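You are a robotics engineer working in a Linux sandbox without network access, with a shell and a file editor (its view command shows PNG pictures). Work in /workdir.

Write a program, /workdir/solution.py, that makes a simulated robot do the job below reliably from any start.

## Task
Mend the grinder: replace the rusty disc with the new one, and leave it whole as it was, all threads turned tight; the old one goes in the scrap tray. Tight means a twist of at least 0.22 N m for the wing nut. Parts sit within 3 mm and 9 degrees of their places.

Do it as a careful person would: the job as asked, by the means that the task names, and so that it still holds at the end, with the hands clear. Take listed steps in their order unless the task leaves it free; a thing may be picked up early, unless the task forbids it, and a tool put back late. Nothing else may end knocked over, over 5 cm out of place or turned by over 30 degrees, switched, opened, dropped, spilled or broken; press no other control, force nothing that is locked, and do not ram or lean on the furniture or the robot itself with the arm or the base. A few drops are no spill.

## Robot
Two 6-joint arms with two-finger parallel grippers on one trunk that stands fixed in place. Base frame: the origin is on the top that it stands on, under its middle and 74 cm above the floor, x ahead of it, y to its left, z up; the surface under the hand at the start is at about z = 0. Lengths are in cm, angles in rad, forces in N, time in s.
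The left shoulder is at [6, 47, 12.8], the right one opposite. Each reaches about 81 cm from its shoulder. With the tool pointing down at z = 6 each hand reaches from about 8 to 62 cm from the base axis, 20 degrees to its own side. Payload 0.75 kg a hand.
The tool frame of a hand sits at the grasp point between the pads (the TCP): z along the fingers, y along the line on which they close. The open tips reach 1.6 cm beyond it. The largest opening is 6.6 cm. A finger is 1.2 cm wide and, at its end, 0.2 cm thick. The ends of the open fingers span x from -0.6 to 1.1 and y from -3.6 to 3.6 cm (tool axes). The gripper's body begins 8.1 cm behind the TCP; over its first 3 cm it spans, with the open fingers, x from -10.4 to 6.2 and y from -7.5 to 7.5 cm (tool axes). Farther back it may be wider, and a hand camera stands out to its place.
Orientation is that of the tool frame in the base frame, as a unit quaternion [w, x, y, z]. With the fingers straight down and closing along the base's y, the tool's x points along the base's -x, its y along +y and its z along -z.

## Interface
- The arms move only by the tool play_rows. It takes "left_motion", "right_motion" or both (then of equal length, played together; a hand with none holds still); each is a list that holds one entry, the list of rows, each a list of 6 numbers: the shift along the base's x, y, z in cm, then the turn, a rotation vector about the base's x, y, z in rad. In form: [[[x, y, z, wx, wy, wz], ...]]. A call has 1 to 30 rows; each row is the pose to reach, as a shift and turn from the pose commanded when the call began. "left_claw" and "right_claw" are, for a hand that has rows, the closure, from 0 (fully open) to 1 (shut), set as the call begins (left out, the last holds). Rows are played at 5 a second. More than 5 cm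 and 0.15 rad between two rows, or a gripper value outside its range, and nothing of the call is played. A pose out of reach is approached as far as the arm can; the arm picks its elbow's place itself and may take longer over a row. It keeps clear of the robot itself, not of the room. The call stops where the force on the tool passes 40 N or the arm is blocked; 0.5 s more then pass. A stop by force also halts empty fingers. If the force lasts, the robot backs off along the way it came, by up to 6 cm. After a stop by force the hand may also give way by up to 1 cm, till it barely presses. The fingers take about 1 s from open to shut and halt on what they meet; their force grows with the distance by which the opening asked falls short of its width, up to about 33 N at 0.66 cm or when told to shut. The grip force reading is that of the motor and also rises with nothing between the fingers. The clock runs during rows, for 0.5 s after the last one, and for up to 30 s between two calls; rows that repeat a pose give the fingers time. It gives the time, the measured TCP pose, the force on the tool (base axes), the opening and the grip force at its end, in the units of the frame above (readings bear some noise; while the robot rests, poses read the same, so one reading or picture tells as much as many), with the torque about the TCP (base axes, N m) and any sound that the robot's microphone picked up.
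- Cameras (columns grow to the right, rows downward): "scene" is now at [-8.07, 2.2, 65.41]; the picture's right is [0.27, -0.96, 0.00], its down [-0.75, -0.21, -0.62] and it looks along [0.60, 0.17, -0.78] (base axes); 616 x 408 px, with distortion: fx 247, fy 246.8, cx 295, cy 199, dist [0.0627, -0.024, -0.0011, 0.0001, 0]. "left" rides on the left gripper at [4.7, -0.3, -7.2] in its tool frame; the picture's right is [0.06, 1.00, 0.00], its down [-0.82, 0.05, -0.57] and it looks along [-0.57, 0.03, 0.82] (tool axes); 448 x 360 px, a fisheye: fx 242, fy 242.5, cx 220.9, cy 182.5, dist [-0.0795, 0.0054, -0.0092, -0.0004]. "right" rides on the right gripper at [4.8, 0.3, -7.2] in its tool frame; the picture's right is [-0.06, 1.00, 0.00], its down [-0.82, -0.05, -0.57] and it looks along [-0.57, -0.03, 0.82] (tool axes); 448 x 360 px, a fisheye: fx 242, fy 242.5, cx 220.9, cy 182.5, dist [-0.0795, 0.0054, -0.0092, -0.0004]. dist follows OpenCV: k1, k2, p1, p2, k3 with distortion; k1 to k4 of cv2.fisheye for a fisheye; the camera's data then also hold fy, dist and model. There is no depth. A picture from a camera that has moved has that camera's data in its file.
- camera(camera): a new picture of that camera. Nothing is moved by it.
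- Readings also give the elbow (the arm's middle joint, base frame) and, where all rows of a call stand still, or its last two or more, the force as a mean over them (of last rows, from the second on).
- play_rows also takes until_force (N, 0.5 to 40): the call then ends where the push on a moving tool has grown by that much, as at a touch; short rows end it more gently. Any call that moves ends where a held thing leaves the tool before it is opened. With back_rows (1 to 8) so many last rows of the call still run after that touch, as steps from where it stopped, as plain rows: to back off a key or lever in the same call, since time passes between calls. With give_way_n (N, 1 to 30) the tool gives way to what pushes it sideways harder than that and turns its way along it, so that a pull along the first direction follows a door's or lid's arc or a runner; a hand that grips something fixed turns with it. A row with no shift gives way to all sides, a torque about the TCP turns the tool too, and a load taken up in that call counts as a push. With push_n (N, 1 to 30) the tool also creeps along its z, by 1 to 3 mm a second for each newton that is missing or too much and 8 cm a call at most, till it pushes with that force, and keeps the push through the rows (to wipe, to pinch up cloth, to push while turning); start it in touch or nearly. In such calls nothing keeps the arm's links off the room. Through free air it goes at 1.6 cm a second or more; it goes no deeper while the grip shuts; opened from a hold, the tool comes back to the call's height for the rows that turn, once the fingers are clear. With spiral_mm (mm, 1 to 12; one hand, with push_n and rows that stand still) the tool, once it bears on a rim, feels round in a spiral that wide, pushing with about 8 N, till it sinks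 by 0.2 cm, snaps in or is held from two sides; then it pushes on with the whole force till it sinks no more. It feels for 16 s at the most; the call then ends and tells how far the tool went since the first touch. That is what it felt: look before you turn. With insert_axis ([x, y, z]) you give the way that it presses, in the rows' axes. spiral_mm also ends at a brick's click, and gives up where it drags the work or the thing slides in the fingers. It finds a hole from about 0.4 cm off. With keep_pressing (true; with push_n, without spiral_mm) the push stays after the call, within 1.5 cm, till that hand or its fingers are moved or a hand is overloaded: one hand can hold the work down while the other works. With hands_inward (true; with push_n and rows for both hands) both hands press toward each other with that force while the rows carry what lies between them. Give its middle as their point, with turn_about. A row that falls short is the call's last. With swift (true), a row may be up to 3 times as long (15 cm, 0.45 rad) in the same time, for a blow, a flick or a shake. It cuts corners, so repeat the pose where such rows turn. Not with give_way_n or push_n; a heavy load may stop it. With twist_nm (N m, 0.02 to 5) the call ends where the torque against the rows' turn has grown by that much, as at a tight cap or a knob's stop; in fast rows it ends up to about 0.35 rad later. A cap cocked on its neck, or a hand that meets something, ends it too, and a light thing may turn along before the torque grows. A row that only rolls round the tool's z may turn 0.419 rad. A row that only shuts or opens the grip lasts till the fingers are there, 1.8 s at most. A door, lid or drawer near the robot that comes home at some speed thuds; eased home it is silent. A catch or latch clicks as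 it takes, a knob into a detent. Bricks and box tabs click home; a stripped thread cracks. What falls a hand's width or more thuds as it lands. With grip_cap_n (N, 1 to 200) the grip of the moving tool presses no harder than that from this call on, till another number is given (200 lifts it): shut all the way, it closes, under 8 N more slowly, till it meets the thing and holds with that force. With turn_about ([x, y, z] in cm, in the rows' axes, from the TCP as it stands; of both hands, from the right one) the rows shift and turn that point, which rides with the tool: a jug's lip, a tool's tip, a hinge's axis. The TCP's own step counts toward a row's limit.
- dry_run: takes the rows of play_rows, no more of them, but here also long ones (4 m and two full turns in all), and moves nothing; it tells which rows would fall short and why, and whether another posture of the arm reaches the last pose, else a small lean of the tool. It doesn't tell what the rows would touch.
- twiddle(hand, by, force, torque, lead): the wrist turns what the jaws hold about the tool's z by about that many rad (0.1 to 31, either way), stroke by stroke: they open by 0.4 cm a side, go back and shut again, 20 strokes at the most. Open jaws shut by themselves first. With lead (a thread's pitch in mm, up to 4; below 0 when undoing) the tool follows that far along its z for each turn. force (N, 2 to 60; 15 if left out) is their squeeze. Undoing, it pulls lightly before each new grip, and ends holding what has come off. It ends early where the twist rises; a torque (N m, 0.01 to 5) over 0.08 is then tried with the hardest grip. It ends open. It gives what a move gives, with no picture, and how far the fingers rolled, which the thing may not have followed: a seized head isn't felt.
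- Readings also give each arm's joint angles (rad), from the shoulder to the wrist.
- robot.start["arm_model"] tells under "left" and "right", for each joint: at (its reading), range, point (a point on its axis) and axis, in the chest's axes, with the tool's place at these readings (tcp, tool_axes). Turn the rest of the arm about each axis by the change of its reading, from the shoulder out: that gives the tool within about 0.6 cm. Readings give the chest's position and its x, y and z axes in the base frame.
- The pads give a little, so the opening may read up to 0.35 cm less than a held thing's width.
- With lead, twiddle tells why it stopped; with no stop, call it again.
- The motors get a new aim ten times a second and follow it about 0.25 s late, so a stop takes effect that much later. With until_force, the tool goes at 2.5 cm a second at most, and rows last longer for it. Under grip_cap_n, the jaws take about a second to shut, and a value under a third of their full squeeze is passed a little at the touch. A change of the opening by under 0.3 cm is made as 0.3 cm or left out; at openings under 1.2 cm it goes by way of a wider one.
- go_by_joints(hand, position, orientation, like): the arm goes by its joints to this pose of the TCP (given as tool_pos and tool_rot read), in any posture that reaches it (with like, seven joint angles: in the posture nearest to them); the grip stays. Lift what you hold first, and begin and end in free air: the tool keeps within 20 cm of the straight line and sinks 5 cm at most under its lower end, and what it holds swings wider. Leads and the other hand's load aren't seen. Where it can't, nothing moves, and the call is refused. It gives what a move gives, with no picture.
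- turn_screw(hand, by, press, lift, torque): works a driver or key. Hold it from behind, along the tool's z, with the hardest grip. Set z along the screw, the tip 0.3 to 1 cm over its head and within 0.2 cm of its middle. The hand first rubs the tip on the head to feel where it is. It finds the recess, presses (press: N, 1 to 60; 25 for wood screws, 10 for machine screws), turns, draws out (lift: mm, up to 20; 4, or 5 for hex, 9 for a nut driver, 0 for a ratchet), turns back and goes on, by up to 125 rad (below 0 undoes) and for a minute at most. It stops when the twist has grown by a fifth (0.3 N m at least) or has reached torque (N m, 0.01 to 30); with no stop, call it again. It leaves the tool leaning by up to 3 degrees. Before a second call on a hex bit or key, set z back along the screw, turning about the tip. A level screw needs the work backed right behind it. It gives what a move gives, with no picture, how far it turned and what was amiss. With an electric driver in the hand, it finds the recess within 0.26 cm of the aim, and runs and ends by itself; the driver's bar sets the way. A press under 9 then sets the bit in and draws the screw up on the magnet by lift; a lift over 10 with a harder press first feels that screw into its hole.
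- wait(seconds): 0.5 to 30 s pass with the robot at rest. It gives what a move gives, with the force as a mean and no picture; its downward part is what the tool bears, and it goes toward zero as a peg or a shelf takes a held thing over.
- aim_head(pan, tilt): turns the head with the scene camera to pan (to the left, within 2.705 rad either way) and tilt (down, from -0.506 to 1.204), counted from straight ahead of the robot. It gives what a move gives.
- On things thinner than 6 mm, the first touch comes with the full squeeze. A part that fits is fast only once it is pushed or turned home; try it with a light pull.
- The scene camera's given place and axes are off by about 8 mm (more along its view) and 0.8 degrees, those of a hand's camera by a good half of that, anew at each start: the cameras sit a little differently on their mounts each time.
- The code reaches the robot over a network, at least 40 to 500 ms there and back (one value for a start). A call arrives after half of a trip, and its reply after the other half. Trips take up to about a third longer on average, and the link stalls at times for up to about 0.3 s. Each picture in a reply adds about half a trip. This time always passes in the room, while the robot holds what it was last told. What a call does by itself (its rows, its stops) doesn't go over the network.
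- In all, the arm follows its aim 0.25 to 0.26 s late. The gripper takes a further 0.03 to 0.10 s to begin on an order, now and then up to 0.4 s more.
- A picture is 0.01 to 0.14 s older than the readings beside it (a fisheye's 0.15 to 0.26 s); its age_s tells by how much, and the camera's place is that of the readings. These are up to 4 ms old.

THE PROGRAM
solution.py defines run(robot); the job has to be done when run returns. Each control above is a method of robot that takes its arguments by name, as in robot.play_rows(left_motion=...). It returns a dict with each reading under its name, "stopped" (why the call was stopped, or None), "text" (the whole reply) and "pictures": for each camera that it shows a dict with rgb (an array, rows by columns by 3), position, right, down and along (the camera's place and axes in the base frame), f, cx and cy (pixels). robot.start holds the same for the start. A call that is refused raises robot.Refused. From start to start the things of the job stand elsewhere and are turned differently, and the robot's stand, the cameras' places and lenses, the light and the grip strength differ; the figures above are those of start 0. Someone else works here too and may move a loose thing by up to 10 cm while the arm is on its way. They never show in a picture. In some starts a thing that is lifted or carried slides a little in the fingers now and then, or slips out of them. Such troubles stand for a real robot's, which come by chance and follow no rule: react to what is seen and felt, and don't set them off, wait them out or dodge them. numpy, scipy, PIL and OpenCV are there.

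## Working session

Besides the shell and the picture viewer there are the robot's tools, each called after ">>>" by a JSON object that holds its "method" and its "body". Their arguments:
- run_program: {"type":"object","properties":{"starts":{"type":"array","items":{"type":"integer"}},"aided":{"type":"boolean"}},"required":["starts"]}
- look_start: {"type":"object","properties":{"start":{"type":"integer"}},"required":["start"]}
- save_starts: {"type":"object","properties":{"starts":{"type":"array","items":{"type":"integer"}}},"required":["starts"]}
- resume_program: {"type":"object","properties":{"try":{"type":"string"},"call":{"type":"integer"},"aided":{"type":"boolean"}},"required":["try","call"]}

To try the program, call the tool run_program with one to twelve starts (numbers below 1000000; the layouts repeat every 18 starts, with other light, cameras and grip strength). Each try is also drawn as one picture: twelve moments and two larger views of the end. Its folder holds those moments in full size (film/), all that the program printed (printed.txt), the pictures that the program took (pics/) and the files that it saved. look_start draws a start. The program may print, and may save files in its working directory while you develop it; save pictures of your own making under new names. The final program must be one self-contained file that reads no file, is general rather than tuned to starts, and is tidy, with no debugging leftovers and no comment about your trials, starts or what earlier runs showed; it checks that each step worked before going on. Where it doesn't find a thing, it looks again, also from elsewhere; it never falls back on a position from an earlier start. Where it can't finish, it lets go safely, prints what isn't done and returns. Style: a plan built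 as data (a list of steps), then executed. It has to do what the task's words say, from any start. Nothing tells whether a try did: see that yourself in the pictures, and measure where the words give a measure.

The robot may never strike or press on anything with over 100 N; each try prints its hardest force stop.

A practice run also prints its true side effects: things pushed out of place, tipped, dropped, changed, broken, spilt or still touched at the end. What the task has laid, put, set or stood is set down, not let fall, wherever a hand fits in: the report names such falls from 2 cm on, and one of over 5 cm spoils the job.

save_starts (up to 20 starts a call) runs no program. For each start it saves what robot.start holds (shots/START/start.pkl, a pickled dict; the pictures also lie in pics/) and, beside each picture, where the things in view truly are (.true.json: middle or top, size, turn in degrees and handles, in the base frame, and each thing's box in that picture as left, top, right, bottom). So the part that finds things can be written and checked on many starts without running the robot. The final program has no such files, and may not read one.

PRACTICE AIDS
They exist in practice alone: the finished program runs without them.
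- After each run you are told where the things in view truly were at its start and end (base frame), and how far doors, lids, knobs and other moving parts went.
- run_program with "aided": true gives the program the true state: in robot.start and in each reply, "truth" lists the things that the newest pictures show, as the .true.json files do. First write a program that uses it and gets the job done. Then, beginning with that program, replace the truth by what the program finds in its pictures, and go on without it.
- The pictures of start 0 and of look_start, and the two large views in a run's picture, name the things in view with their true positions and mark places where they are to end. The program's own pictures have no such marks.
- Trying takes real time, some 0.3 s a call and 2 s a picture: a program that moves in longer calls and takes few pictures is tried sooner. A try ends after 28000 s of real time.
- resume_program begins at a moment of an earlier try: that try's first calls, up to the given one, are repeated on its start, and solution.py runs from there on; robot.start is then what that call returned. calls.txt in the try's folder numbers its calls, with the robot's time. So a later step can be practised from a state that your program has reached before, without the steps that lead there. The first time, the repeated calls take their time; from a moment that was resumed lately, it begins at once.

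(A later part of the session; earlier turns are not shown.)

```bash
        self.side, self.seat, self.entry, self.width, self.seated = side, seat, entry, width, seated
        self.grasp = inv(spin(PI / 2) @ pose((ahead, 0, tips + TIP)) @ DOWN)
        self.threaded = self.shape is NUT
        self.opening = 5.0 if self.threaded else width + 1.8
        self.rest = THREAD if self.threaded else 0.0        # how high over its seat it rests unscrewed
        self.rise = 0.0                                     # how high over its seat it now is on the thread
        self.arm = self.seen = None                         # the arm that holds it, and its pose before that camera
        self.askew = False

    def hold(self):
        """Its pose in the tool that holds it."""
        return self.arm.camera_mount() @ self.seen

    def carried(self):
        return self.arm.tool() @ self.hold()


def all_parts():
    new = DISC, PI / 2, (STEEL, 1.3, 55), 0.008, 0.12
    rusty = DISC, PI / 2, (RUST, 0.7, 55), 0.008, 0.12, 0.3
    nut = NUT, PI, (STEEL, 1, 1.5), 0.005
    return [Part("new disc", "right", new, up(12.2), 2.9, 2.7, 1.05, 0.3, seated=False),
            Part("rusty disc", "left", rusty, up(12.2), 2.9, 2.7, 1.05, 0.3),
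            Part("brass collar", "right", (COLLAR, 0, (BRASS, 1, 4.5), 0.006), up(14.2), 0.9, 2.6, 0.35, 0.3),
            Part("red yoke", "left", (YOKE, PI, (RED, 1, 30), 0.008), up(15.3), 1.9, 2.15, 0.3, 0.3),
            Part("left nut", "left", nut, pose((0, STUD_Y, 16.3)), 0.9, 1.25, 0.33, 0.05),
            Part("right nut", "right", nut, pose((0, -STUD_Y, 16.3)), 0.9, 1.25, 0.33, 0.05)]


def hand(p, yaw):
    return pose(p) @ spin(yaw) @ DOWN


def tool_for(place, hold, yaw, period=0):
    """The tool's pose that has a part at a place, turned about it by whole periods to head nearest to yaw."""
    turn = wrap(yaw - heading(place @ inv(hold)))
    return place @ spin(round(turn / period) * period if period else turn) @ inv(hold)


def levelled(T, z=None):
    return pose((T[0, 3], T[1, 3], T[2, 3] if z is None else z)) @ spin(heading(T))


def apart(A, B):
    return norm(A[:2, 3] - B[:2, 3])


def matches(A, B, across, along, tilt):
    """Whether two poses agree so well, however they are turned about their z."""
    D = inv(A) @ B
    return norm(D[:2, 3]) < across and abs(D[2, 3]) < along and lean(D) < tilt


class Job:
    """The steps of the plan. Each starts from whatever state it finds, so it can be tried again."""

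    def __init__(self, robot):
        self.link, self.belief = Link(robot), Belief()
        self.arms = {side: Arm(self.link, self.belief, side) for side in ("left", "right")}
        self.parts = {part.name: part for part in all_parts()}
        self.tray = Thing("scrap tray", TRAY, PI / 2, (GREEN, 1.2, 225), 0.01)
        self.leaflets = Shape()
        self.out = set(self.arms)
        self.grinder_known = self.grinder_lost = False

    def grinder(self):
        return self.belief.place("grinder")

    def grinder_shape(self):
        seated = [(part.shape, up(part.rise) @ part.seat) for part in self.parts.values() if part.seated]
        return Shape.joined([(FRAME, pose())] + seated)

    def obstacles(self):
        return Shape.joined([(self.grinder_shape(), self.grinder()), (ROBOT, pose()), (self.leaflets, pose())])

    def seat(self, part, height=0.0):
        return self.grinder() @ up(part.rise + height) @ part.seat

    def side_on(self, arm):
        """The heading at which the hand's camera looks along the yoke from the arm's own side."""
        return heading(self.grinder()) - arm.sign * PI / 2

    def load_of(self, arm):
        return next((part for part in self.parts.values() if part.arm is arm), None)

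    # ------------------------------------------------------------ getting about

    def travel(self, arm, goal, within=None):
        """Goes straight where that is clear, else up, across and down."""
        now = arm.tool()
        if apart(now, goal) > 1.5:
            obstacles, top = self.obstacles(), max(now[2, 3], goal[2, 3], HOVER - 1)
            start, end = (up(top - T[2, 3]) @ T for T in (now, goal))
            if top > CRUISE or any(obstacles.clearance(apply(shifted(start, t * gap(start, end)), HAND)) < 3
                                   for t in np.linspace(0.15, 0.85, 8)):
                top = CRUISE
            for T in (now, goal):
                if T[2, 3] < top - 1:
                    arm.move(arm.within_reach(up(top - T[2, 3]) @ T))
        arm.move(goal, within)

    def park(self, side):
        if side in self.out:
            self.travel(self.arms[side], hand((21, 36 * self.arms[side].sign, 26), 0))
            self.out.discard(side)

    def use(self, side):
        """The arm of that side, with the other one out of its way."""
        self.park("left" if side == "right" else "right")
        self.out.add(side)
        return self.arms[side]

    def withdraw(self):
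        for side in self.arms:
            self.park(side)

    def clear_pose(self, arm, poses, margin=0.5):
        """The first of the tool poses that the arm reaches with the hand clear of all obstacles."""
        obstacles = self.obstacles()
        clear = (T for T in poses if obstacles.clearance(apply(T, HAND)) > margin)
        return next((T for T in clear if arm.posture(T) is not None), None)

    # ------------------------------------------------------------ looking

    def scene(self):
        return View(self.link.call("camera", camera="scene")["pictures"]["scene"])

    def grinder_in(self, view, guesses, cov):
        shape = self.grinder_shape()
        fits = [search(view, shape, inv(view.T) @ T, cov, 0.008) for T in guesses]
        return max(fits, key=Fit.merit, default=Fit(pose(), cov))

    def find_grinder(self):
        """Finds it with the scene camera, by its red yoke or near where it was last seen."""
        self.withdraw()
        around = [pose((x, y, 0)) @ self.grinder() for x in range(-9, 10, 3) for y in range(-9, 10, 3)]
        for pan, tilt in ((0, 1.0), (0.5, 0.9), (-0.5, 0.9), (0, 0.7)):
            self.link.call("aim_head", pan=pan, tilt=tilt)
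            view = self.scene()
            by_yoke = [T @ spin(turn) for T in patches(view, RED, 16, 30) for turn in (0, PI)]
            fit = self.grinder_in(view, around if self.grinder_known else by_yoke, spread(1, 1, 0.8, 0.015, 0.015, 0.1))
            if fit.is_good():
                self.belief.expect("grinder", levelled(view.T @ fit.T, 0), spread(1.3, 1.3, 0.1, 0.002, 0.002, 0.03))
                self.grinder_known, self.grinder_lost, self.leaflets = True, False, Shape()
                self.leaflets = leaflets(self.overview())
                return
        raise Trouble("the grinder is nowhere to be seen")

    def calibrate(self, side):
        """Learns how the arm and its camera truly stand from three views of the grinder."""
        arm, good = self.use(side), 0
        arm.grip(FULL_OPENING)
        for x, y, z, yaw in ((-3.8, 3, 25, 0), (-0.8, 7, 24, -1.4), (-1.8, 6, 22.5, 0.6)):
            arm.move(arm.within_reach(self.grinder() @ hand((x, y * arm.sign, z), yaw * arm.sign)))
            view = arm.look()
            good += arm.check_mount(view) & arm.sight(view, "grinder", self.grinder_shape(), 0.012)
        if good < 2:
            self.grinder_lost = True
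            raise Trouble(f"the {side} hand's camera does not make out the grinder")

    def check_grinder(self, arm, view):
        if not arm.sight(view, "grinder", self.grinder_shape(), 0.012):
            self.belief.unsettle(1.0)
            if not arm.sight(view, "grinder", self.grinder_shape(), 0.012):
                self.grinder_lost = True
                raise Trouble("the grinder is not where it was")

    def overview(self):
        """A picture of the table from the scene camera, put right by the grinder in it."""
        view = self.scene()
        fit = self.grinder_in(view, [self.grinder()], spread(1.2, 1.2, 1, 0.012, 0.012, 0.015))
        if fit.is_good():
            view.T = pose(self.grinder()[:3, 3] - (view.T @ fit.T)[:3, 3]) @ view.T
        view.hiding.append((self.obstacles(), inv(view.T)))
        return view

    def look(self, arm):
        """A picture from the hand, which also tells how its load now lies in the jaws."""
        view, part = arm.look(), self.load_of(arm)
        if part is None:
            return view
        if arm.reading("opening") < EMPTY:
            raise Trouble(f"the {part.name} has slipped from the jaws")
        fit = search(view, part.shape, part.seen, spread(0.12, 0.12, 0.12, 0.03, 0.03, 0.08), part.spacing)
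        if not fit.is_good(part.least + 0.12):
            wide = search(view, part.shape, part.seen, spread(0.4, 0.4, 0.7, 0.15, 0.15, 0.25), part.spacing, 12000, 8)
            fit = wide if wide.score > fit.score + 0.03 else fit
        if fit.is_good(part.least):
            part.seen = fit.T
        part.askew = not (fit.is_good(part.least) and matches(part.grasp, part.hold(), 0.6, 0.45, 0.15))
        view.hiding.append((part.shape, part.seen))
        return view

    def best_fit(self, view, thing, place, cov):
        """The thing's pose in a picture near a place, however it is turned there."""
        tries = 8000 if cov is TUMBLED else 1500
        return max((search(view, thing.shape, inv(view.T) @ place @ spin(turn), cov, thing.spacing, tries, 2)
                    for turn in np.arange(0, thing.period or 0.1, 0.3)), key=Fit.merit)

    def spots(self, view, thing):
        """The patches of a thing's colour in a picture, nearest first to where it was."""
        others = [part.place for part in self.parts.values()
                  if part is not thing and part.place is not None and part.threaded]
        found = [T for T in patches(view, *thing.patch) if all(apart(T, other) > 2 for other in others)]
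        return sorted(found, key=lambda T: apart(T, self.grinder() if thing.place is None else thing.place))[:3]

    def leads(self, thing, arms):
        """Places where a loose thing may be: where it was, then patches of its colour in ever more views."""
        if thing.place is not None:
            yield thing.place
        self.withdraw() if thing.place is not None else None
        yield from self.spots(self.overview(), thing)
        for arm in arms:
            for x, y in ((18, 20), (34, 16), (30, 32)):
                self.travel(self.use(arm.side), hand((x, y * arm.sign, CRUISE), 0))
                view = self.look(arm)
                view.hiding.append((self.obstacles(), inv(view.T)))
                yield from self.spots(view, thing)

    def make_out(self, arm, thing, place):
        """Looks at a place from where the hand is; a thing found there becomes the belief's thing."""
        view = self.look(arm)
        near = [T for T in self.spots(view, thing) if apart(T, place) < 12]
        for guess, lie in [(T, thing.lie) for T in [place] + near] + [(T, TUMBLED) for T in [place] + near[:1]]:
            fit = self.best_fit(view, thing, guess, lie)
            if fit.is_good(thing.least):
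                found = view.T @ fit.T
                self.belief.expect("thing", found if lie is TUMBLED else levelled(found, guess[2, 3]), lie)
                if arm.sight(view, "thing", thing.shape, thing.spacing, thing.least):
                    thing.place = self.belief.place("thing")
                    return True
        return False

    def find(self, thing, arms):
        """Brings the first of the arms that can get there over a loose thing; gives that arm."""
        for place in self.leads(thing, arms):
            poses = [hand(place[:3, 3] + [0, 0, HOVER + extra], yaw) for extra in (0, 5, 13) for yaw in (0, 1, -1, 2, -2)]
            for arm in arms:
                goal = self.clear_pose(arm, poses)
                if goal is not None:
                    self.travel(self.use(arm.side), goal)
                    if self.make_out(arm, thing, place):
                        return arm
                    break
        raise Trouble(f"the {thing.name} is nowhere to be seen")

    # ------------------------------------------------------------ taking

    def fetch(self, part):
        """Has the part well in a hand, from its seat or from wherever it lies; gives the arm."""
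        if part.arm and part.askew:
            self.lay_aside(part.name)
        if part.arm is None:
            if not part.seated:
                self.pick_up(part)
            elif part.threaded:
                self.unscrew(part)
            else:
                self.take(self.reach_for(part, self.side_on(self.arms[part.side])), part, self.seat(part))
        return self.use(part.arm.side)

    def reach_for(self, part, yaw):
        """Brings the open jaws round a part on the grinder."""
        arm = self.use(part.side)

        def goal(height):
            return tool_for(self.seat(part, height), part.grasp, yaw, part.period)
        arm.grip(part.opening)
        self.belief.unsettle(0.15)
        self.travel(arm, goal(3))
        view = arm.look()
        self.check_grinder(arm, view)
        if part.threaded:
            self.check_wings(part, view)
        arm.move(goal(1.2), 0.15, 1)
        self.check_grinder(arm, arm.look())
        arm.move(goal(0), 0.12, 0.5)
        return arm

    def check_wings(self, part, view):
        """Notes how a nut stands on its stud, or that it is not there."""
        fit = self.best_fit(view, part, self.seat(part), spread(0.08, 0.08, 0.2, 0.02, 0.02, 0.15))
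        if not fit.is_good():
            part.seated, part.rise = False, 0.0
            part.place = self.seat(part, part.rest)
            raise Trouble(f"the {part.name} is not on its stud")
        part.seat = part.seat @ spin(heading(inv(self.seat(part)) @ view.T @ fit.T))

    def pinch(self, arm, part):
        if abs(arm.grip(0) - part.width) > 0.45:
            raise Trouble(f"the jaws did not close on the {part.name}")

    def take(self, arm, part, place):
        """Shuts the jaws on a part at a place and lifts it straight up."""
        self.pinch(arm, part)
        hold = inv(arm.tool()) @ place
        hold[1, 3] = 0
        part.arm, part.seen, part.askew = arm, inv(arm.camera_mount()) @ hold, False
        part.seated, part.rise, part.place = False, 0.0, None
        if arm.glide(up(part.entry + 1.2) @ arm.tool(), 0.4, free=False, until_force=18)["stopped"]:
            raise Trouble(f"the {part.name} did not come up")

    def pick_up(self, part):
        arm = self.find(part, sorted(self.arms.values(), key=lambda arm: arm.side != part.side))
        turns = np.arange(-PI, PI, part.period or PI / 4)
        grasps = [tool_for(part.place, part.grasp, yaw, part.period) for yaw in turns]
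        grasps.sort(key=lambda T: abs(heading(T)))
        grasp = self.clear_pose(arm, grasps)
        grasp = self.clear_pose(arm, grasps, -1.5) if grasp is None else grasp
        if grasp is None:
            raise Trouble(f"the hand cannot get at the {part.name}")

        def goal(height):
            return tool_for(self.belief.place("thing") @ up(height), part.grasp, heading(grasp), part.period)
        arm.grip(part.opening)
        self.travel(arm, goal(3))
        for height, within in ((1.2, 0.15), (0, 0.1)):
            if not arm.sight(arm.look(), "thing", part.shape, part.spacing, part.least):
                raise Trouble(f"the {part.name} is no longer where it was")
            arm.move(goal(height), within, 0.6)
        self.take(arm, part, self.belief.place("thing"))

    def regrip(self, arm, part, back):
        """Opens the jaws round a nut, winds the wrist back well over the yoke, and comes down to the nut again."""
        def goal(height):
            return tool_for(self.seat(part, height), part.grasp, heading(arm.tool()))
        arm.grip(part.opening)
        arm.move(goal(max(0.5 - part.rise, 0)), 0.25, 0.5)
        if arm.roll(back, twist_nm=0.25):
            raise Trouble(f"the open jaws met something by the {part.name}")
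        arm.move(goal(0), 0.14, 0.5, (0.7, 0.7, 1, 3, 3, 0))

    def unscrew(self, part):
        arm = self.reach_for(part, heading(self.grinder()) - PI / 2)
        if arm.wound() + PI > WRIST:
            self.regrip(arm, part, -PI)
        for _ in range(24):
            self.pinch(arm, part)
            if arm.roll(PI, twist_nm=0.55):
                raise Trouble(f"the {part.name} does not turn")
            part.rise = min(part.rise + PITCH / 2, THREAD)
            if part.rise > THREAD - 0.01 and arm.comes_free():
                self.take(arm, part, arm.tool() @ part.grasp @ spin(-0.35))
                return
            self.regrip(arm, part, -PI)
        raise Trouble(f"the {part.name} does not come off")

    # ------------------------------------------------------------ putting down

    def free_spot(self, arm, part):
        """The bare spot nearest to the grinder where the hand can set the part down and take it up again."""
        room = room_on_table(self.overview())
        for other in self.parts.values():
            if other.place is not None:
                room = np.minimum(room, np.linalg.norm(GRID - other.place[:2, 3], axis=2) - 2)
        if part.shape is YOKE:
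            room = cv2.erode(room, np.ones((round(13 / CELL), 1), np.uint8))
        points, room = GRID[::4, ::4].reshape(-1, 2), room[::4, ::4].ravel() - 3 * (part.shape is DISC)
        away, obstacles = points - self.grinder()[:2, 3], self.obstacles()
        cost = np.linalg.norm(away, axis=1) - 4 * np.minimum(room, 5)
        for k in np.argsort(cost):
            if room[k] > 2.5 and away[k, 1] * arm.sign > 0 and points[k, 0] > 8 and away[k, 0] < 14:
                poses = [hand((*points[k], 2), yaw) for yaw in (0, 0.5, -0.5)]
                if all(obstacles.clearance(apply(T, HAND)) > 1 and arm.posture(T) is not None for T in poses):
                    return pose((*points[k], 0))
        raise Trouble(f"there is no room to lay the {part.name} down")

    def let_go(self, part):
        """Takes the weight off the hand, opens the jaws and draws up; gives a picture from there."""
        arm, part.place = part.arm, part.carried()
        arm.bear(0)
        arm.grip(part.opening)
        part.arm = None
        arm.move(up(3.5) @ arm.tool(), speed=1)
        return arm.look()

    def set_down(self, part, spot):
        arm = part.arm
        poses = [hand(spot[:3, 3] + [0, 0, 2], yaw) for yaw in (0, 1, -1, 2, -2)]
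        facing = self.clear_pose(arm, poses)

        def goal(height):
            return tool_for(up(height) @ spot, part.hold(), 0 if facing is None else heading(facing))
        self.travel(arm, goal(2))
        self.look(arm)
        if not arm.glide(goal(-1.5), 0.25, free=False, until_force=5)["stopped"]:
            raise Trouble(f"the {part.name} did not meet the level it was to rest on")
        view = self.let_go(part)
        fit = search(view, part.shape, inv(view.T) @ part.place, part.lie, part.spacing)
        part.place = levelled(view.T @ fit.T if fit.is_good(part.least) else part.place, spot[2, 3])
        if not (fit.is_good(part.least) and matches(part.place, view.T @ fit.T, 0.3, 0.8, 0.12)):
            raise Trouble(f"the {part.name} does not lie as it was put")

    def lay_aside(self, name):
        part = self.parts[name]
        self.set_down(part, self.free_spot(part.arm or self.fetch(part), part))

    def scrap(self, name):
        part = self.parts[name]
        self.find(self.tray, [part.arm or self.fetch(part)])
        self.set_down(part, levelled(self.tray.place, 0.4))

    def check_scrap(self, name):
        """Makes sure that the part lies in the tray: from afar, and from near if that leaves a doubt."""
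        part, arm = self.parts[name], self.arms[self.parts[name].side]
        if part.arm is None:
            self.withdraw()
            view = self.overview()
            if any(apart(A, B) < 2.5 for A in patches(view, *part.patch) for B in patches(view, *self.tray.patch)):
                return
            self.find(self.tray, [arm])
            self.find(part, [arm])
        if part.arm or apart(part.place, self.tray.place) > 3:
            self.scrap(name)
            raise Trouble(f"the {part.name} had to be put in the tray again")

    # ------------------------------------------------------------ putting back

    def bring_over(self, part, yaw, period):
        """Lines the part up over its shaft or stud and eases it on, with a new aim whenever it catches."""
        arm = part.arm
        weights = (1, 1, 0.2, 2.5, 2.5, STUD_Y if part.shape is YOKE else 1)

        def goal(height, aside=(0, 0)):
            return pose((*aside, 0)) @ tool_for(self.seat(part, height), part.hold(), yaw, period)

        def line_up(height, within, aside=(0, 0)):
            self.check_grinder(arm, self.look(arm))
            if part.askew:
                raise Trouble(f"the {part.name} has shifted in the jaws")
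            arm.move(goal(part.entry + height, aside), speed=0.5)
            arm.move(goal(part.entry + height, aside), within, 0.5, weights)

        def sinks_to(height, aside):
            if arm.glide(goal(height, aside), 0.2, free=False)["stopped"]:
                raise Trouble(f"the {part.name} was stopped on its way down: {self.link.last['stopped']}")
            return (inv(self.seat(part)) @ part.carried())[2, 3] < max(height + 0.55, part.rest + 0.35)
        self.belief.unsettle(0.15)
        self.travel(arm, goal(part.entry + 2.5))
        line_up(1.0, 0.2)
        for aside in PECKS:
            line_up(0.4, 0.06, aside)
            heights = *np.arange(part.entry - 0.9, part.rest - 0.2, -1), part.rest - 0.5
            if all(sinks_to(height, aside) for height in heights):
                self.check_grinder(arm, self.look(arm))
                if matches(self.seat(part, part.rest), part.carried(), 0.25, 0.27, 0.09):
                    return
            arm.glide(up(self.seat(part, part.entry + 1)[2, 3] - part.carried()[2, 3]) @ arm.tool(), 0.4, free=False)
            self.belief.unsettle(0.1)
        raise Trouble(f"the {part.name} does not go down on to its seat")

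    def sits_right(self, part, view):
        """Whether the picture shows the part on its seat."""
        others = [(other.shape, up(other.rise) @ other.seat) for other in self.parts.values()
                  if other.seated and other is not part]
        view.hiding.append((Shape.joined([(FRAME, pose())] + others), inv(view.T) @ self.grinder() @ up(-0.15)))
        seat = inv(view.T) @ self.seat(part)
        fit = search(view, part.shape, seat, spread(0.2, 0.2, 0.4, 0.05, 0.05, 0.08), part.spacing)
        return fit.is_good() and matches(seat, fit.T, 0.25, 0.3, 0.08)

    def fit(self, name):
        part = self.parts[name]
        arm = self.fetch(part)
        self.bring_over(part, self.side_on(arm), part.period)
        view = self.let_go(part)
        view.hiding.append((part.shape, inv(view.T) @ part.place))
        self.check_grinder(arm, view)
        view.hiding.pop()
        if not self.sits_right(part, view):
            raise Trouble(f"the {part.name} does not sit right")
        part.seated, part.place = True, None

    def start_thread(self, part):
        """Sets the nut on its stud with the wrist wound up, gives it nearly a turn and tries it with a pull."""
        arm = self.fetch(part)
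        facing_ahead = arm.posture(tool_for(self.seat(part, 2), part.hold(), 0))
        if facing_ahead is None:
            raise Trouble(f"the {arm.side} hand cannot reach the stud of the {part.name}")
        self.bring_over(part, WRIST - arm.sign * facing_ahead[5], 0)
        arm.bear(0.25)
        arm.roll(-WRIST - arm.wound(), twist_nm=0.2)
        if arm.reading("opening") < EMPTY or arm.comes_free():
            raise Trouble(f"the {part.name} did not take the thread")
        part.arm, part.seated, part.rise = None, True, THREAD - PITCH
        self.regrip(arm, part, PI)
        return arm

    def tighten(self, arm, part):
        """Turns a snug nut on in small steps; gives the twist that the last two of them reached."""
        twists = [0.0, 0.0]
        while min(twists[-2:]) < TIGHT and arm.wound() > -WRIST:
            arm.roll(-0.05)
            if abs(arm.reading("opening") - part.width) > 0.45:
                raise Trouble(f"the jaws slipped off the {part.name}")
            twists.append(arm.reading("ft_torque")[2])
        return min(twists[-2:])

    def screw_on(self, name):
        part, twist = self.parts[name], 0.0
        arm = self.reach_for(part, heading(self.grinder()) + PI / 2) if part.seated else self.start_thread(part)
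        for _ in range(24):
            self.pinch(arm, part)
            if twist > 0.15 or arm.roll(-WRIST - arm.wound(), twist_nm=0.15):
                twist = self.tighten(arm, part)
                if twist >= TIGHT:
                    break
            part.rise = max(part.rise - PITCH / 2, 0)
            self.regrip(arm, part, PI)
        else:
            raise Trouble(f"the {part.name} does not come tight")
        part.rise = 0.0
        arm.grip(part.opening)
        arm.move(up(3.5) @ arm.tool(), speed=1)
        view = arm.look()
        self.check_grinder(arm, view)
        self.check_wings(part, view)
        if not self.sits_right(part, view):
            self.unscrew(part)
            raise Trouble(f"the {part.name} was tight but not down on the yoke")
        print(f"The {part.name} is tight at {twist:.2f} N m.")

    # ------------------------------------------------------------ after a mishap

    def recover(self):
        """Notes what has left the hand, frees the jaws of what is not to be held, and draws the hand up."""
        for side in sorted(self.out):
            arm, part = self.arms[side], self.load_of(self.arms[side])
            if part and arm.grip(0) < EMPTY:
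                below, seat = levelled(part.carried(), 0), self.seat(part, part.rest)
                part.arm, part.place = None, seat if apart(below, seat) < 3 else below
            if not self.load_of(arm):
                arm.grip(5)
            if arm.tool()[2, 3] < CRUISE - 1:
                arm.move(arm.within_reach(up(min(4, CRUISE - arm.tool()[2, 3])) @ arm.tool()), speed=0.6)
        if self.grinder_lost:
            self.find_grinder()

    def empty_hands(self):
        self.grinder_lost = False
        self.recover()
        for part in self.parts.values():
            if part.arm:
                self.lay_aside(part.name)


PLAN = [("find_grinder",), ("calibrate", "left"), ("calibrate", "right"),
        ("lay_aside", "right nut"), ("lay_aside", "left nut"), ("lay_aside", "red yoke"), ("lay_aside", "brass collar"),
        ("scrap", "rusty disc"),
        ("fit", "new disc"), ("fit", "brass collar"), ("fit", "red yoke"),
        ("screw_on", "left nut"), ("screw_on", "right nut"),
        ("check_scrap", "rusty disc"), ("withdraw",)]
GIVING_UP = [("empty_hands",), ("withdraw",)]
ATTEMPTS = 8


def carry_out(job, step):
    action, *arguments = step
    for attempt in range(ATTEMPTS):
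        try:
            if attempt:
                job.recover()
            getattr(job, action)(*arguments)
            return True
        except (Trouble, np.linalg.LinAlgError) as trouble:
            print(f"{' '.join(step)}: {trouble}")
    return False


def run(robot):
    job = Job(robot)
    for done, step in enumerate(PLAN):
        if not carry_out(job, step):
            for last_step in GIVING_UP:
                carry_out(job, last_step)
            print("Not done:", "; ".join(" ".join(rest) for rest in PLAN[done:]))
            return
    print("The grinder is mended.")
E
python3 - <<'E'
s=open('/workdir/src/d_arm.py').read()
s=s.replace("FULL_OPENING = 6.6\n","FULL_OPENING, EMPTY = 6.6, 0.2\n")
s=s.replace('''    def allows(self, q):''','''    def within_reach(self, goal):
        """The pose, drawn toward the shoulder if it lies a little too far out."""
        inward = unit((self.points[0] - goal[:3, 3]) * [1, 1, 0])
        nearer = (pose(inward * step) @ goal for step in range(8))
        return next((T for T in nearer if self.posture(T) is not None), goal)

    def allows(self, q):''')
open('/workdir/src/d_arm.py','w').write(s)
s=open('/workdir/src/e_job.py').read()
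s=s.replace('''            yield thing.place
        self.withdraw() if thing.place is not None else None
''','''            yield thing.place
            self.withdraw()
''')
open('/workdir/src/e_job.py','w').write(s)
s=open('/workdir/src/dev.py').read()
s=s.replace("droop=self.droop.copy(), ","load=self.load, ").replace("force=self.force(), ","force=self.reading('contact_force'), ")
s=s.replace("'travel reach_for take pick_up find regrip unscrew free_spot let_go set_down bring_over check_seat start_thread screw_on recover'","'travel reach_for take pick_up find make_out regrip unscrew free_spot let_go set_down bring_over sits_right start_thread screw_on tighten recover'")
s=s.replace("('bring_over', 'check_seat', 'free_spot', 'let_go', 'take', 'start_thread', 'regrip', 'screw_on')","('bring_over', 'sits_right', 'free_spot', 'let_go', 'take', 'start_thread', 'regrip', 'screw_on', 'tighten')")
s=s.replace("r if not isinstance(r, View) else ''","r if not isinstance(r, (View, Arm)) else ''")
s=s.replace("""                    print('FAILED', *step); break""","""                    print('FAILED', *step)
                    for g in GIVING_UP: carry_out(job, g)
                    break""")
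s=s.replace("def print(*a): builtins.print(*a); log('!!!', *a)","""def print(*a):
    builtins.print(*a); log('!!!' if not str(a[0]).startswith(('The ', 'done')) else '***', *a)
    if not str(a[0]).startswith(('The ', 'done')): log('    truth', [(x['name'], x['centre'], x['yaw'], x['tilt']) for x in (_STATE['truth']['things'] if isinstance(_STATE['truth'], dict) else _STATE['truth'] or []) if x['name'] in str(a[0]).replace('left nut', 'wing nut').replace('right nut', 'wing nut')])""")
open('/workdir/src/dev.py','w').write(s)
E
tools/build.sh dev; python3 -m pyflakes tools/core.py; cd tools; cat > m6.py <<'E'
from core import *
import pickle,glob,time
np.set_printoptions(precision=2,suppress=True,linewidth=200)
class R: start=pickle.load(open('/workdir/shots/0/start.pkl','rb'))
for d in sorted(glob.glob('/workdir/runs/026*/')):
    j=Job(R); j.belief.expect('grinder',pose((22.8,1,0)),np.eye(6))
    ev=pickle.load(open(d+'events.pkl','rb'))
    p=[e for e in ev if e['kind']=='pic' and e['cam']=='scene'][0]
    j.scene=lambda: View(p['pic'])
    j.leaflets=leaflets(j.overview()); t=time.time(); out=[]
    for n in ('right nut','left nut','red yoke','brass collar'):
        q=j.parts[n]; q.place=j.free_spot(j.arms[q.side],q); out.append(q.place[:2,3].astype(int).tolist())
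    v=j.overview(); tr=patches(v,*j.tray.patch)
    print(d[-8:],len(j.leaflets.solids),j.leaflets.solids[0][0].min(0),out,tr[0][:2,3],'clear %.1f'%j.obstacles().clearance(apply(hand([*tr[0][:2,3],2.4],0),HAND)),round(time.time()-t,1))
E
python3 m6.py
```

```text
start10/ 1 [41.25 17.5   0.  ] [[13, -15], [13, 17], [32, 16], [20, -18]] [25.09 29.16] clear 5.8 2.2
start11/ 1 [38.25 16.25  0.  ] [[32, -14], [11, 17], [32, 41], [22, -17]] [24.94 26.05] clear 5.8 2.3
start12/ 1 [49.  18.5  0. ] [[29, -15], [13, 17], [29, 17], [22, -17]] [27.46 31.46] clear 6.2 2.3
start13/ 1 [38.75 15.    0.  ] [[11, -20], [13, 17], [29, 17], [25, -27]] [25.86 31.49] clear 4.7 2.3
start14/ 1 [45.25 17.5   0.  ] [[14, -16], [29, 17], [13, 17], [15, -23]] [29.23 34.39] clear 7.1 2.1
start15/ 1 [42.25 16.5   0.  ] [[13, -15], [14, 18], [32, 16], [19, -19]] [27.   28.97] clear 7.3 2.1
start16/ 1 [44.5  17.75  0.  ] [[29, -15], [12, 17], [9, 22], [22, -17]] [26.58 20.47] clear 3.6 2.1
start17/ 1 [45.5 19.5  0. ] [[19, -20], [29, 17], [13, 17], [10, -16]] [29.82 31.74] clear 8.0 2.1
_start6/ 1 [47.25 19.    0.  ] [[13, -15], [10, 16], [36, 41], [36, -13]] [26.15 25.77] clear 7.2 2.1
_start7/ 1 [42.5 18.   0. ] [[13, -15], [12, 18], [28, 40], [15, -22]] [25.48 23.92] clear 6.4 2.0
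_start8/ 1 [41.25 16.5   0.  ] [[23, -17], [13, 17], [32, 16], [14, -16]] [26.32 30.14] clear 6.0 2.1
_start9/ 1 [43.5  18.25  0.  ] [[20, -18], [29, 17], [13, 17], [13, -17]] [27.64 32.5 ] clear 6.1 2.2
python3.13: No module named pyflakes
```

```bash
cd /workdir && ls && ls src tools && wc -l src/*.py && cat tools/build.sh
```

```text
pics
runs
shots
solution.py
src
src_v1
start0
tools
view
src:
a_geometry.py
b2_parts.py
b_shapes.py
c2_table.py
c_vision.py
d_arm.py
dev.py
e_job.py
x1.py
x2.py
x3.py
x4.py
x5.py
x6.py
x_base.py

tools:
ar.sh
ba.py
ba0.py
build.sh
common.py
core.py
dr.py
dr2.py
dr3.py
evs.py
f1.py
f2.py
f3.py
fr.py
geo.py
lg.sh
m1.py
m2.py
m3.py
m4.py
m5.py
m6.py
model.py
mont.py
pfit.py
r1.py
r2.py
rel.py
replay.py
sc.py
t1.py
t2.py
t3.py
t4.py
t5.py
t6.py
t7.py
t8.py
t9.py
track.py
zoom.py
   97 src/a_geometry.py
   38 src/b2_parts.py
  109 src/b_shapes.py
   67 src/c2_table.py
  177 src/c_vision.py
  334 src/d_arm.py
  119 src/dev.py
  611 src/e_job.py
   24 src/x1.py
   47 src/x2.py
   12 src/x3.py
   84 src/x4.py
    8 src/x5.py
   13 src/x6.py
   13 src/x_base.py
 1753 total
#!/bin/bash
# build.sh final | build.sh dev [resume checkpoint] [stop step] [extra file]
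cd /workdir; cat src/a_geometry.py src/b_shapes.py src/b2_parts.py src/c_vision.py src/c2_table.py src/d_arm.py src/e_job.py > tools/core.py
cp tools/core.py solution.py
if [ "$1" != final ]; then
  cat src/dev.py >> solution.py
  r=None; [ -n "$2" -a "$2" != - ] && r="'$(ls /workdir/runs/$2)'"
  echo "RESUME = $r; STOP = ${3:-99}" >> solution.py
  [ -n "$4" ] && cat $4 >> solution.py
fi
python3 -c "import ast;ast.parse(open('solution.py').read())"; python3 -m pyflakes tools/core.py 2>/dev/null
true
```

```bash
cd /workdir && cat src/d_arm.py
```

```text
# ---------------------------------------------------------------- the arms and their calibration

FULL_OPENING, EMPTY = 6.6, 0.2
EVENLY = (1, 1, 0.7, 4, 4, 4)       # how much each shift and turn counts toward a miss


class Trouble(Exception):
    """A step did not work."""


class Belief:
    """Kalman filter over what the readings leave out, over the grinder's pose and over that of one loose thing.

    Each arm has six joint offsets, the sag of two joints, its camera's place on the mount and a
    small local error that is forgotten as the arm moves on."""

    ARM = [0.012] * 3 + [0.045] * 3 + [1e-4] * 2 + [0.45, 0.45, 0.9] + [0.008] * 3 + [0.06] * 3 + [0.002] * 3
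    SLOTS = {"grinder": slice(40, 46), "thing": slice(46, 52)}

    def __init__(self):
        self.P = spread(*self.ARM, *self.ARM, *[1] * 12)
        self.x = np.zeros(len(self.P))
        self.anchors = {slot: pose() for slot in self.SLOTS}

    def expect(self, slot, T, cov):
        """Starts afresh on the pose of the grinder or of the thing."""
        own = self.SLOTS[slot]
        self.x[own], self.P[own], self.P[:, own] = 0, 0, 0
        self.P[own, own], self.anchors[slot] = cov, T

    def place(self, slot, x=None):
        return moved(self.anchors[slot], (self.x if x is None else x)[self.SLOTS[slot]])

    def predict(self, model):
        """A pose that depends on the state, its derivative and its covariance."""
        T = model(self.x)
        J = np.stack([step_between(T, model(self.x + e)) * 1e6 for e in np.eye(len(self.x)) * 1e-6], 1)
        return T, J, J @ self.P @ J.T

    def update(self, model, fit):
        """Takes in a measured pose unless it contradicts what is known."""
        noise = 2 * fit.cov
        start = self.x.copy()
        for _ in range(2):
            T, J, cov = self.predict(model)
            surprise = step_between(T, fit.T) + J @ (self.x - start)
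            weight = np.linalg.inv(cov + noise)
            if surprise @ weight @ surprise > 60:
                self.x = start
                return False
            gain = self.P @ J.T @ weight
            self.x = start + gain @ surprise
        self.P -= gain @ (cov + noise) @ gain.T
        return True

    def unsettle(self, shift):
        """The grinder stands loose: it may have been nudged by about so many cm."""
        own = self.SLOTS["grinder"]
        self.P[own, own] += spread(shift, shift, 0, 0, 0, shift / 8)

    def forget(self, first, share):
        local = slice(first + 14, first + 20)
        self.x[local] *= share
        self.P[local] *= share
        self.P[:, local] *= share
        self.P[local, local] += (1 - share * share) * spread(*self.ARM[14:])


class Arm:
    """One arm. Poses are true ones: the readings corrected by the belief.

    The joints are soft, so the command leads them by their sag and friction. Where the command stands
    (told) and how much a load adds to the sag are kept up to date by a small Kalman filter."""

    JOINTS = [0, 1, 3, 4, 5, 6]
    SAG = np.array([[5.3e-4, -2.1e-4], [0, 2.6e-4]])        # shoulder and elbow, in rad for each cm of their levers
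    FRICTION = np.array([0, 2.5e-4, 1.7e-4, 0, 0, 0])

    def __init__(self, link, belief, side):
        self.link, self.belief, self.side = link, belief, side
        self.sign = 1 if side == "left" else -1
        self.first = 0 if side == "left" else len(Belief.ARM)
        model, chest = link.last["arm_model"][side], np.array(link.last["chest position"])
        self.zero, self.limits, axes, points = (np.array(model[k], float)[self.JOINTS]
                                                for k in ("at", "range", "axis", "point"))
        self.axes, self.points = unit(axes), points + chest
        self.rest = pose(model["tcp"] + chest, orthonormal(model["tool_axes"]))
        self.mount = inv(self.read_pose()) @ View(link.last["pictures"][side]).T
        self.load, self.doubt = 0.0, spread(*[0.25] * 3, *[0.007] * 3, 0)
        self.told = self.command(self.posed())
        self.seen_at = self.joints()

    def reading(self, name):
        return self.link.last[f"{self.side}_{name}"]

    def joints(self):
        return np.array(self.reading("joint angles"))[self.JOINTS]

    def read_pose(self):
        w, x, y, z = self.reading("tool_rot")
        return pose(self.reading("tool_pos"), Rotation.from_quat([x, y, z, w]).as_matrix())

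    def chain(self, q):
        """The tool's pose and Jacobian at these joint angles."""
        T, axes, points = pose(), [], []
        for axis, point, R in zip(self.axes, self.points, rot(self.axes * (q - self.zero)[:, None])):
            axes.append(T[:3, :3] @ axis)
            points.append(apply(T, point))
            T = T @ pose(point - R @ point, R)
        T = T @ self.rest
        return T, np.vstack([np.cross(axes, T[:3, 3] - points).T, np.transpose(axes)])

    def correction(self, q, x):
        """Takes the pose read at joint angles q to the true one."""
        x = x[self.first:]
        read, J = self.chain(q)
        true = self.chain(q + x[:6] - np.r_[0, x[6:8] * J[2, 1:3], 0, 0, 0])[0]
        return shifted(true, x[14:20]) @ inv(read)

    def tool(self):
        return self.correction(self.joints(), self.belief.x) @ self.read_pose()

    def camera_mount(self, x=None):
        return moved(self.mount, (self.belief.x if x is None else x)[self.first + 8:self.first + 14])

    def solve(self, T, q, true=True):
        """Joint angles near q for a true (or a read) pose."""
        q = q.copy()
        for _ in range(40):
            now, J = self.chain(q)
            miss = gap(self.correction(q, self.belief.x) @ now if true else now, T)
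            if norm(miss * [1, 1, 1, 30, 30, 30]) < 0.003:
                return q
            change = np.linalg.solve(J.T @ J + 1e-4 * np.eye(6), J.T @ miss)
            q += change / max(1, np.abs(change).max() / 0.3)
        return None

    def posture(self, goal):
        """Joint angles for a true pose; None if it is out of reach."""
        q = self.joints()
        q[5] -= step_between(self.tool(), pose(R=goal[:3, :3]))[5] * self.sign
        q = self.solve(goal, q)
        if q is None:
            return None
        q[5] = wrap(q[5])
        return q if self.allows(q) else None

    def within_reach(self, goal):
        """The pose, drawn toward the shoulder if it lies a little too far out."""
        inward = unit((self.points[0] - goal[:3, 3]) * [1, 1, 0])
        nearer = (pose(inward * step) @ goal for step in range(8))
        return next((T for T in nearer if self.posture(T) is not None), goal)

    def allows(self, q):
        return q is not None and np.all((q > self.limits[:, 0] + 0.03) & (q < self.limits[:, 1] - 0.03))

    def spare_shoulder(self, q, shoulder):
        """The same place with the sticky shoulder left where it is, at the cost of a slight lean."""
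        J, q = self.chain(q)[1][:3], q.copy()
        q[2:5] -= np.linalg.solve(J[:, 2:5], J[:, 1]) * (shoulder - q[1])
        q[1] = shoulder
        return q

    def posed(self):
        """The joint angles that give the pose read."""
        q = self.solve(self.read_pose(), self.joints(), true=False)
        return self.joints() if q is None else q

    def levers(self, q):
        return self.chain(q)[1][2] * [0, 1, 1, 0, 0, 0]

    def friction(self, q):
        return 0.0024 + self.FRICTION * np.abs(self.levers(q))

    def command(self, q, way=0):
        """The command that holds the joints at q, or draws them there from one way."""
        levers = self.levers(q)
        return q + np.r_[0, self.SAG @ levers[1:3], 0, 0, 0] + self.load * levers + way * self.friction(q)

    def learn(self, miss, noise, size):
        """Takes in by how much the joints overshot a move of that size through free air."""
        T, J = self.chain(self.told)
        rates = np.c_[np.linalg.pinv(J, 1e-4) @ carry(pose(R=T[:3, :3])), -self.levers(self.told)]
        rates[:, :3] = rates[:, :3] @ T[:3, :3].T
        self.doubt += spread(*[0.03] * 3, *[0.001] * 3, 0) * (1 + 3 * min(size, 1))
        cov = rates @ self.doubt @ rates.T + spread(*noise)
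        if miss @ np.linalg.solve(cov, miss) < 100:
            gain = self.doubt @ rates.T @ np.linalg.inv(cov)
            change = gain @ miss
            self.told, self.load = self.told + rates[:, :6] @ change[:6], self.load + change[6]
            self.doubt -= gain @ cov @ gain.T

    def play(self, path, claw=None, **options):
        """Commands one set of joint angles after the other, and keeps track of the command."""
        if claw is not None:
            options[f"{self.side}_claw"] = float(np.clip(claw, 0, 1))
        origin = self.chain(self.told)[0]
        options[f"{self.side}_motion"] = [[gap(origin, self.chain(q)[0]).tolist() for q in path]]
        reply = self.link.call("play_rows", **options)
        if not reply["stopped"] and "out of reach" not in reply["text"]:
            self.told = path[-1].copy()
            return reply
        row = re.search(r"row (\d+).*on the row's line", reply["stopped"] or "")
        if row:
            before, after = [self.told, *path][min(int(row[1]), len(path)) - 1:][:2]
            J = self.chain(after)[1]
            way = J @ (after - before)
            self.told = before + (after - before) * (way @ J @ (self.posed() - before)) / (way @ way + 1e-6)
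        else:
            self.told = self.posed()
        self.doubt += spread(*[0.4] * 3, *[0.01] * 3, 0)
        return reply

    def glide(self, goal, speed=2.5, free=True, **options):
        """One straight move, which is learnt from if it goes through free air; else the tool may end pressing."""
        end = self.posture(goal)
        if end is None:
            raise Trouble(f"the {self.side} hand cannot reach {np.round(goal[:3, 3], 1)}")
        start, read = self.posed(), self.read_pose()
        if abs(end[1] - start[1]) < 0.005:
            end = self.spare_shoulder(end, start[1])
        shift = self.chain(end)[0][:3, 3] - read[:3, 3]
        count = math.ceil(max(norm(shift) / speed, norm((end - start)[[0, 3, 4, 5]]) / 0.1, 1))
        last, path = start, []
        for t in np.arange(1, count + 1) / count:
            between = start + (end - start) * t
            q = self.solve(pose(read[:3, 3] + shift * t, self.chain(between)[0][:3, :3]), between, true=False)
            q = q if self.allows(q) else between
            way, last = np.sign(q - last) * (np.abs(q - last) * count > 0.0012), q
            path.append(self.command(q, way))
        path = [(self.told + path[0]) / 2] * (norm(path[0] - self.told) > 0.06) + path
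        path += [path[-1]] * 2 + [self.command(end)] * 2
        for first in range(-(-len(path) % 30), len(path), 30):
            reply = self.play(path[max(first, 0):first + 30], **options)
            if reply["stopped"]:
                return reply
        if free:
            now = self.posed()
            stuck = (now - start) * way < 0.001
            self.learn(now - end, np.hypot(0.0025, stuck * self.friction(end)), np.abs(end - start).max())
        return reply

    def move(self, goal, within=None, speed=2.5, weights=EVENLY):
        """Goes to a true pose through free air; with within, it corrects until it lies so many cm near."""
        for _ in range(1 if within is None else 8):
            if within is not None and norm(gap(self.tool(), goal) * weights) < within:
                return
            if self.glide(goal, speed)["stopped"]:
                raise Trouble(f"the {self.side} arm was stopped: {self.link.last['stopped']}")
            if norm(gap(self.tool(), goal)[:3]) > 2.5:
                raise Trouble(f"something holds the {self.side} arm back")

    def bear(self, depth):
        """Sets the command so far below (or above) the place where the arm bears on nothing."""
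        q = self.posed()
        aim = self.command(q) + np.linalg.pinv(self.chain(q)[1], 1e-4) @ [0, 0, -depth, 0, 0, 0]
        return self.play([*np.linspace(self.told, aim, 4)[1:], aim, aim])

    def comes_free(self):
        """Whether what the jaws hold follows a light upward pull."""
        start = self.tool()[2, 3]
        self.bear(-0.5)
        if self.tool()[2, 3] - start > 0.15:
            return True
        self.bear(0)
        return False

    def wound(self):
        """The wrist's commanded roll, anticlockwise from above."""
        return self.sign * self.told[5]

    def roll(self, angle, **options):
        """Turns the wrist alone, anticlockwise from above; tells whether it was stopped."""
        end = self.told + np.r_[np.zeros(5), self.sign * angle]
        return self.play(np.linspace(self.told, end, math.ceil(abs(angle) / 0.3) + 1)[1:], **options)["stopped"]

    def grip(self, opening):
        """Opens the jaws to so many cm, or shuts them on a load that is yet to be felt; gives the opening."""
        self.play([self.told], claw=1 - opening / FULL_OPENING, grip_cap_n=200 if opening else 30)
        self.doubt[6], self.doubt[:, 6] = 0, 0
        self.load, self.doubt[6, 6] = (0.0, 0.0) if opening else (self.load, 2.5e-4 ** 2)
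        return self.reading("opening")

    def look(self):
        """A new picture from the hand's camera, whose place as a function of the state is view.place."""
        view = View(self.link.call("camera", camera=self.side)["pictures"][self.side])
        q, read = self.joints(), self.read_pose()
        self.belief.forget(self.first, math.exp(-norm((q - self.seen_at) * [4, 4, 4, 2, 2, 0.5]) - 0.03))
        self.seen_at = q
        view.place = lambda x: self.correction(q, x) @ read @ self.camera_mount(x)
        view.T = view.place(self.belief.x)
        view.finger_marks, covers = fingers(max(self.reading("opening"), 0))
        view.hiding = [(covers, inv(self.camera_mount()))]
        return view

    def check_mount(self, view):
        """Finds the camera's place on the hand from the empty fingers in its picture."""
        def model(x):
            return inv(self.camera_mount(x))
        guess, _, cov = self.belief.predict(model)
        covers, view.hiding = view.hiding[0][0], []
        fit = search(view, view.finger_marks, guess, 2 * cov + spread(*[0.05] * 3, *[0.004] * 3))
        fit.cov = fit.cov + spread(*[0.02] * 3, *[0.002] * 3)
        done = fit.score > 0.45 and self.belief.update(model, fit)
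        view.T, view.hiding = view.place(self.belief.x), [(covers, model(self.belief.x))]
        return done

    def sight(self, view, slot, shape, spacing, least=GOOD):
        """Finds the grinder or the thing in the picture, which tells on its place and on the camera's."""
        def model(x):
            return inv(view.place(x)) @ self.belief.place(slot, x)
        guess, _, cov = self.belief.predict(model)
        fit = search(view, shape, guess, 3 * cov, spacing)
        done = fit.is_good(least) and self.belief.update(model, fit)
        view.T = view.place(self.belief.x)
        return done


class Link:
    """The robot, with its newest readings."""

    def __init__(self, robot):
        self.robot, self.last = robot, robot.start

    def call(self, name, **arguments):
        try:
            reply = getattr(self.robot, name)(**arguments)
        except self.robot.Refused as refusal:
            raise Trouble(f"{name} was refused: {refusal}") from refusal
        if "time_s" in reply:
            self.last = reply
        return reply
```

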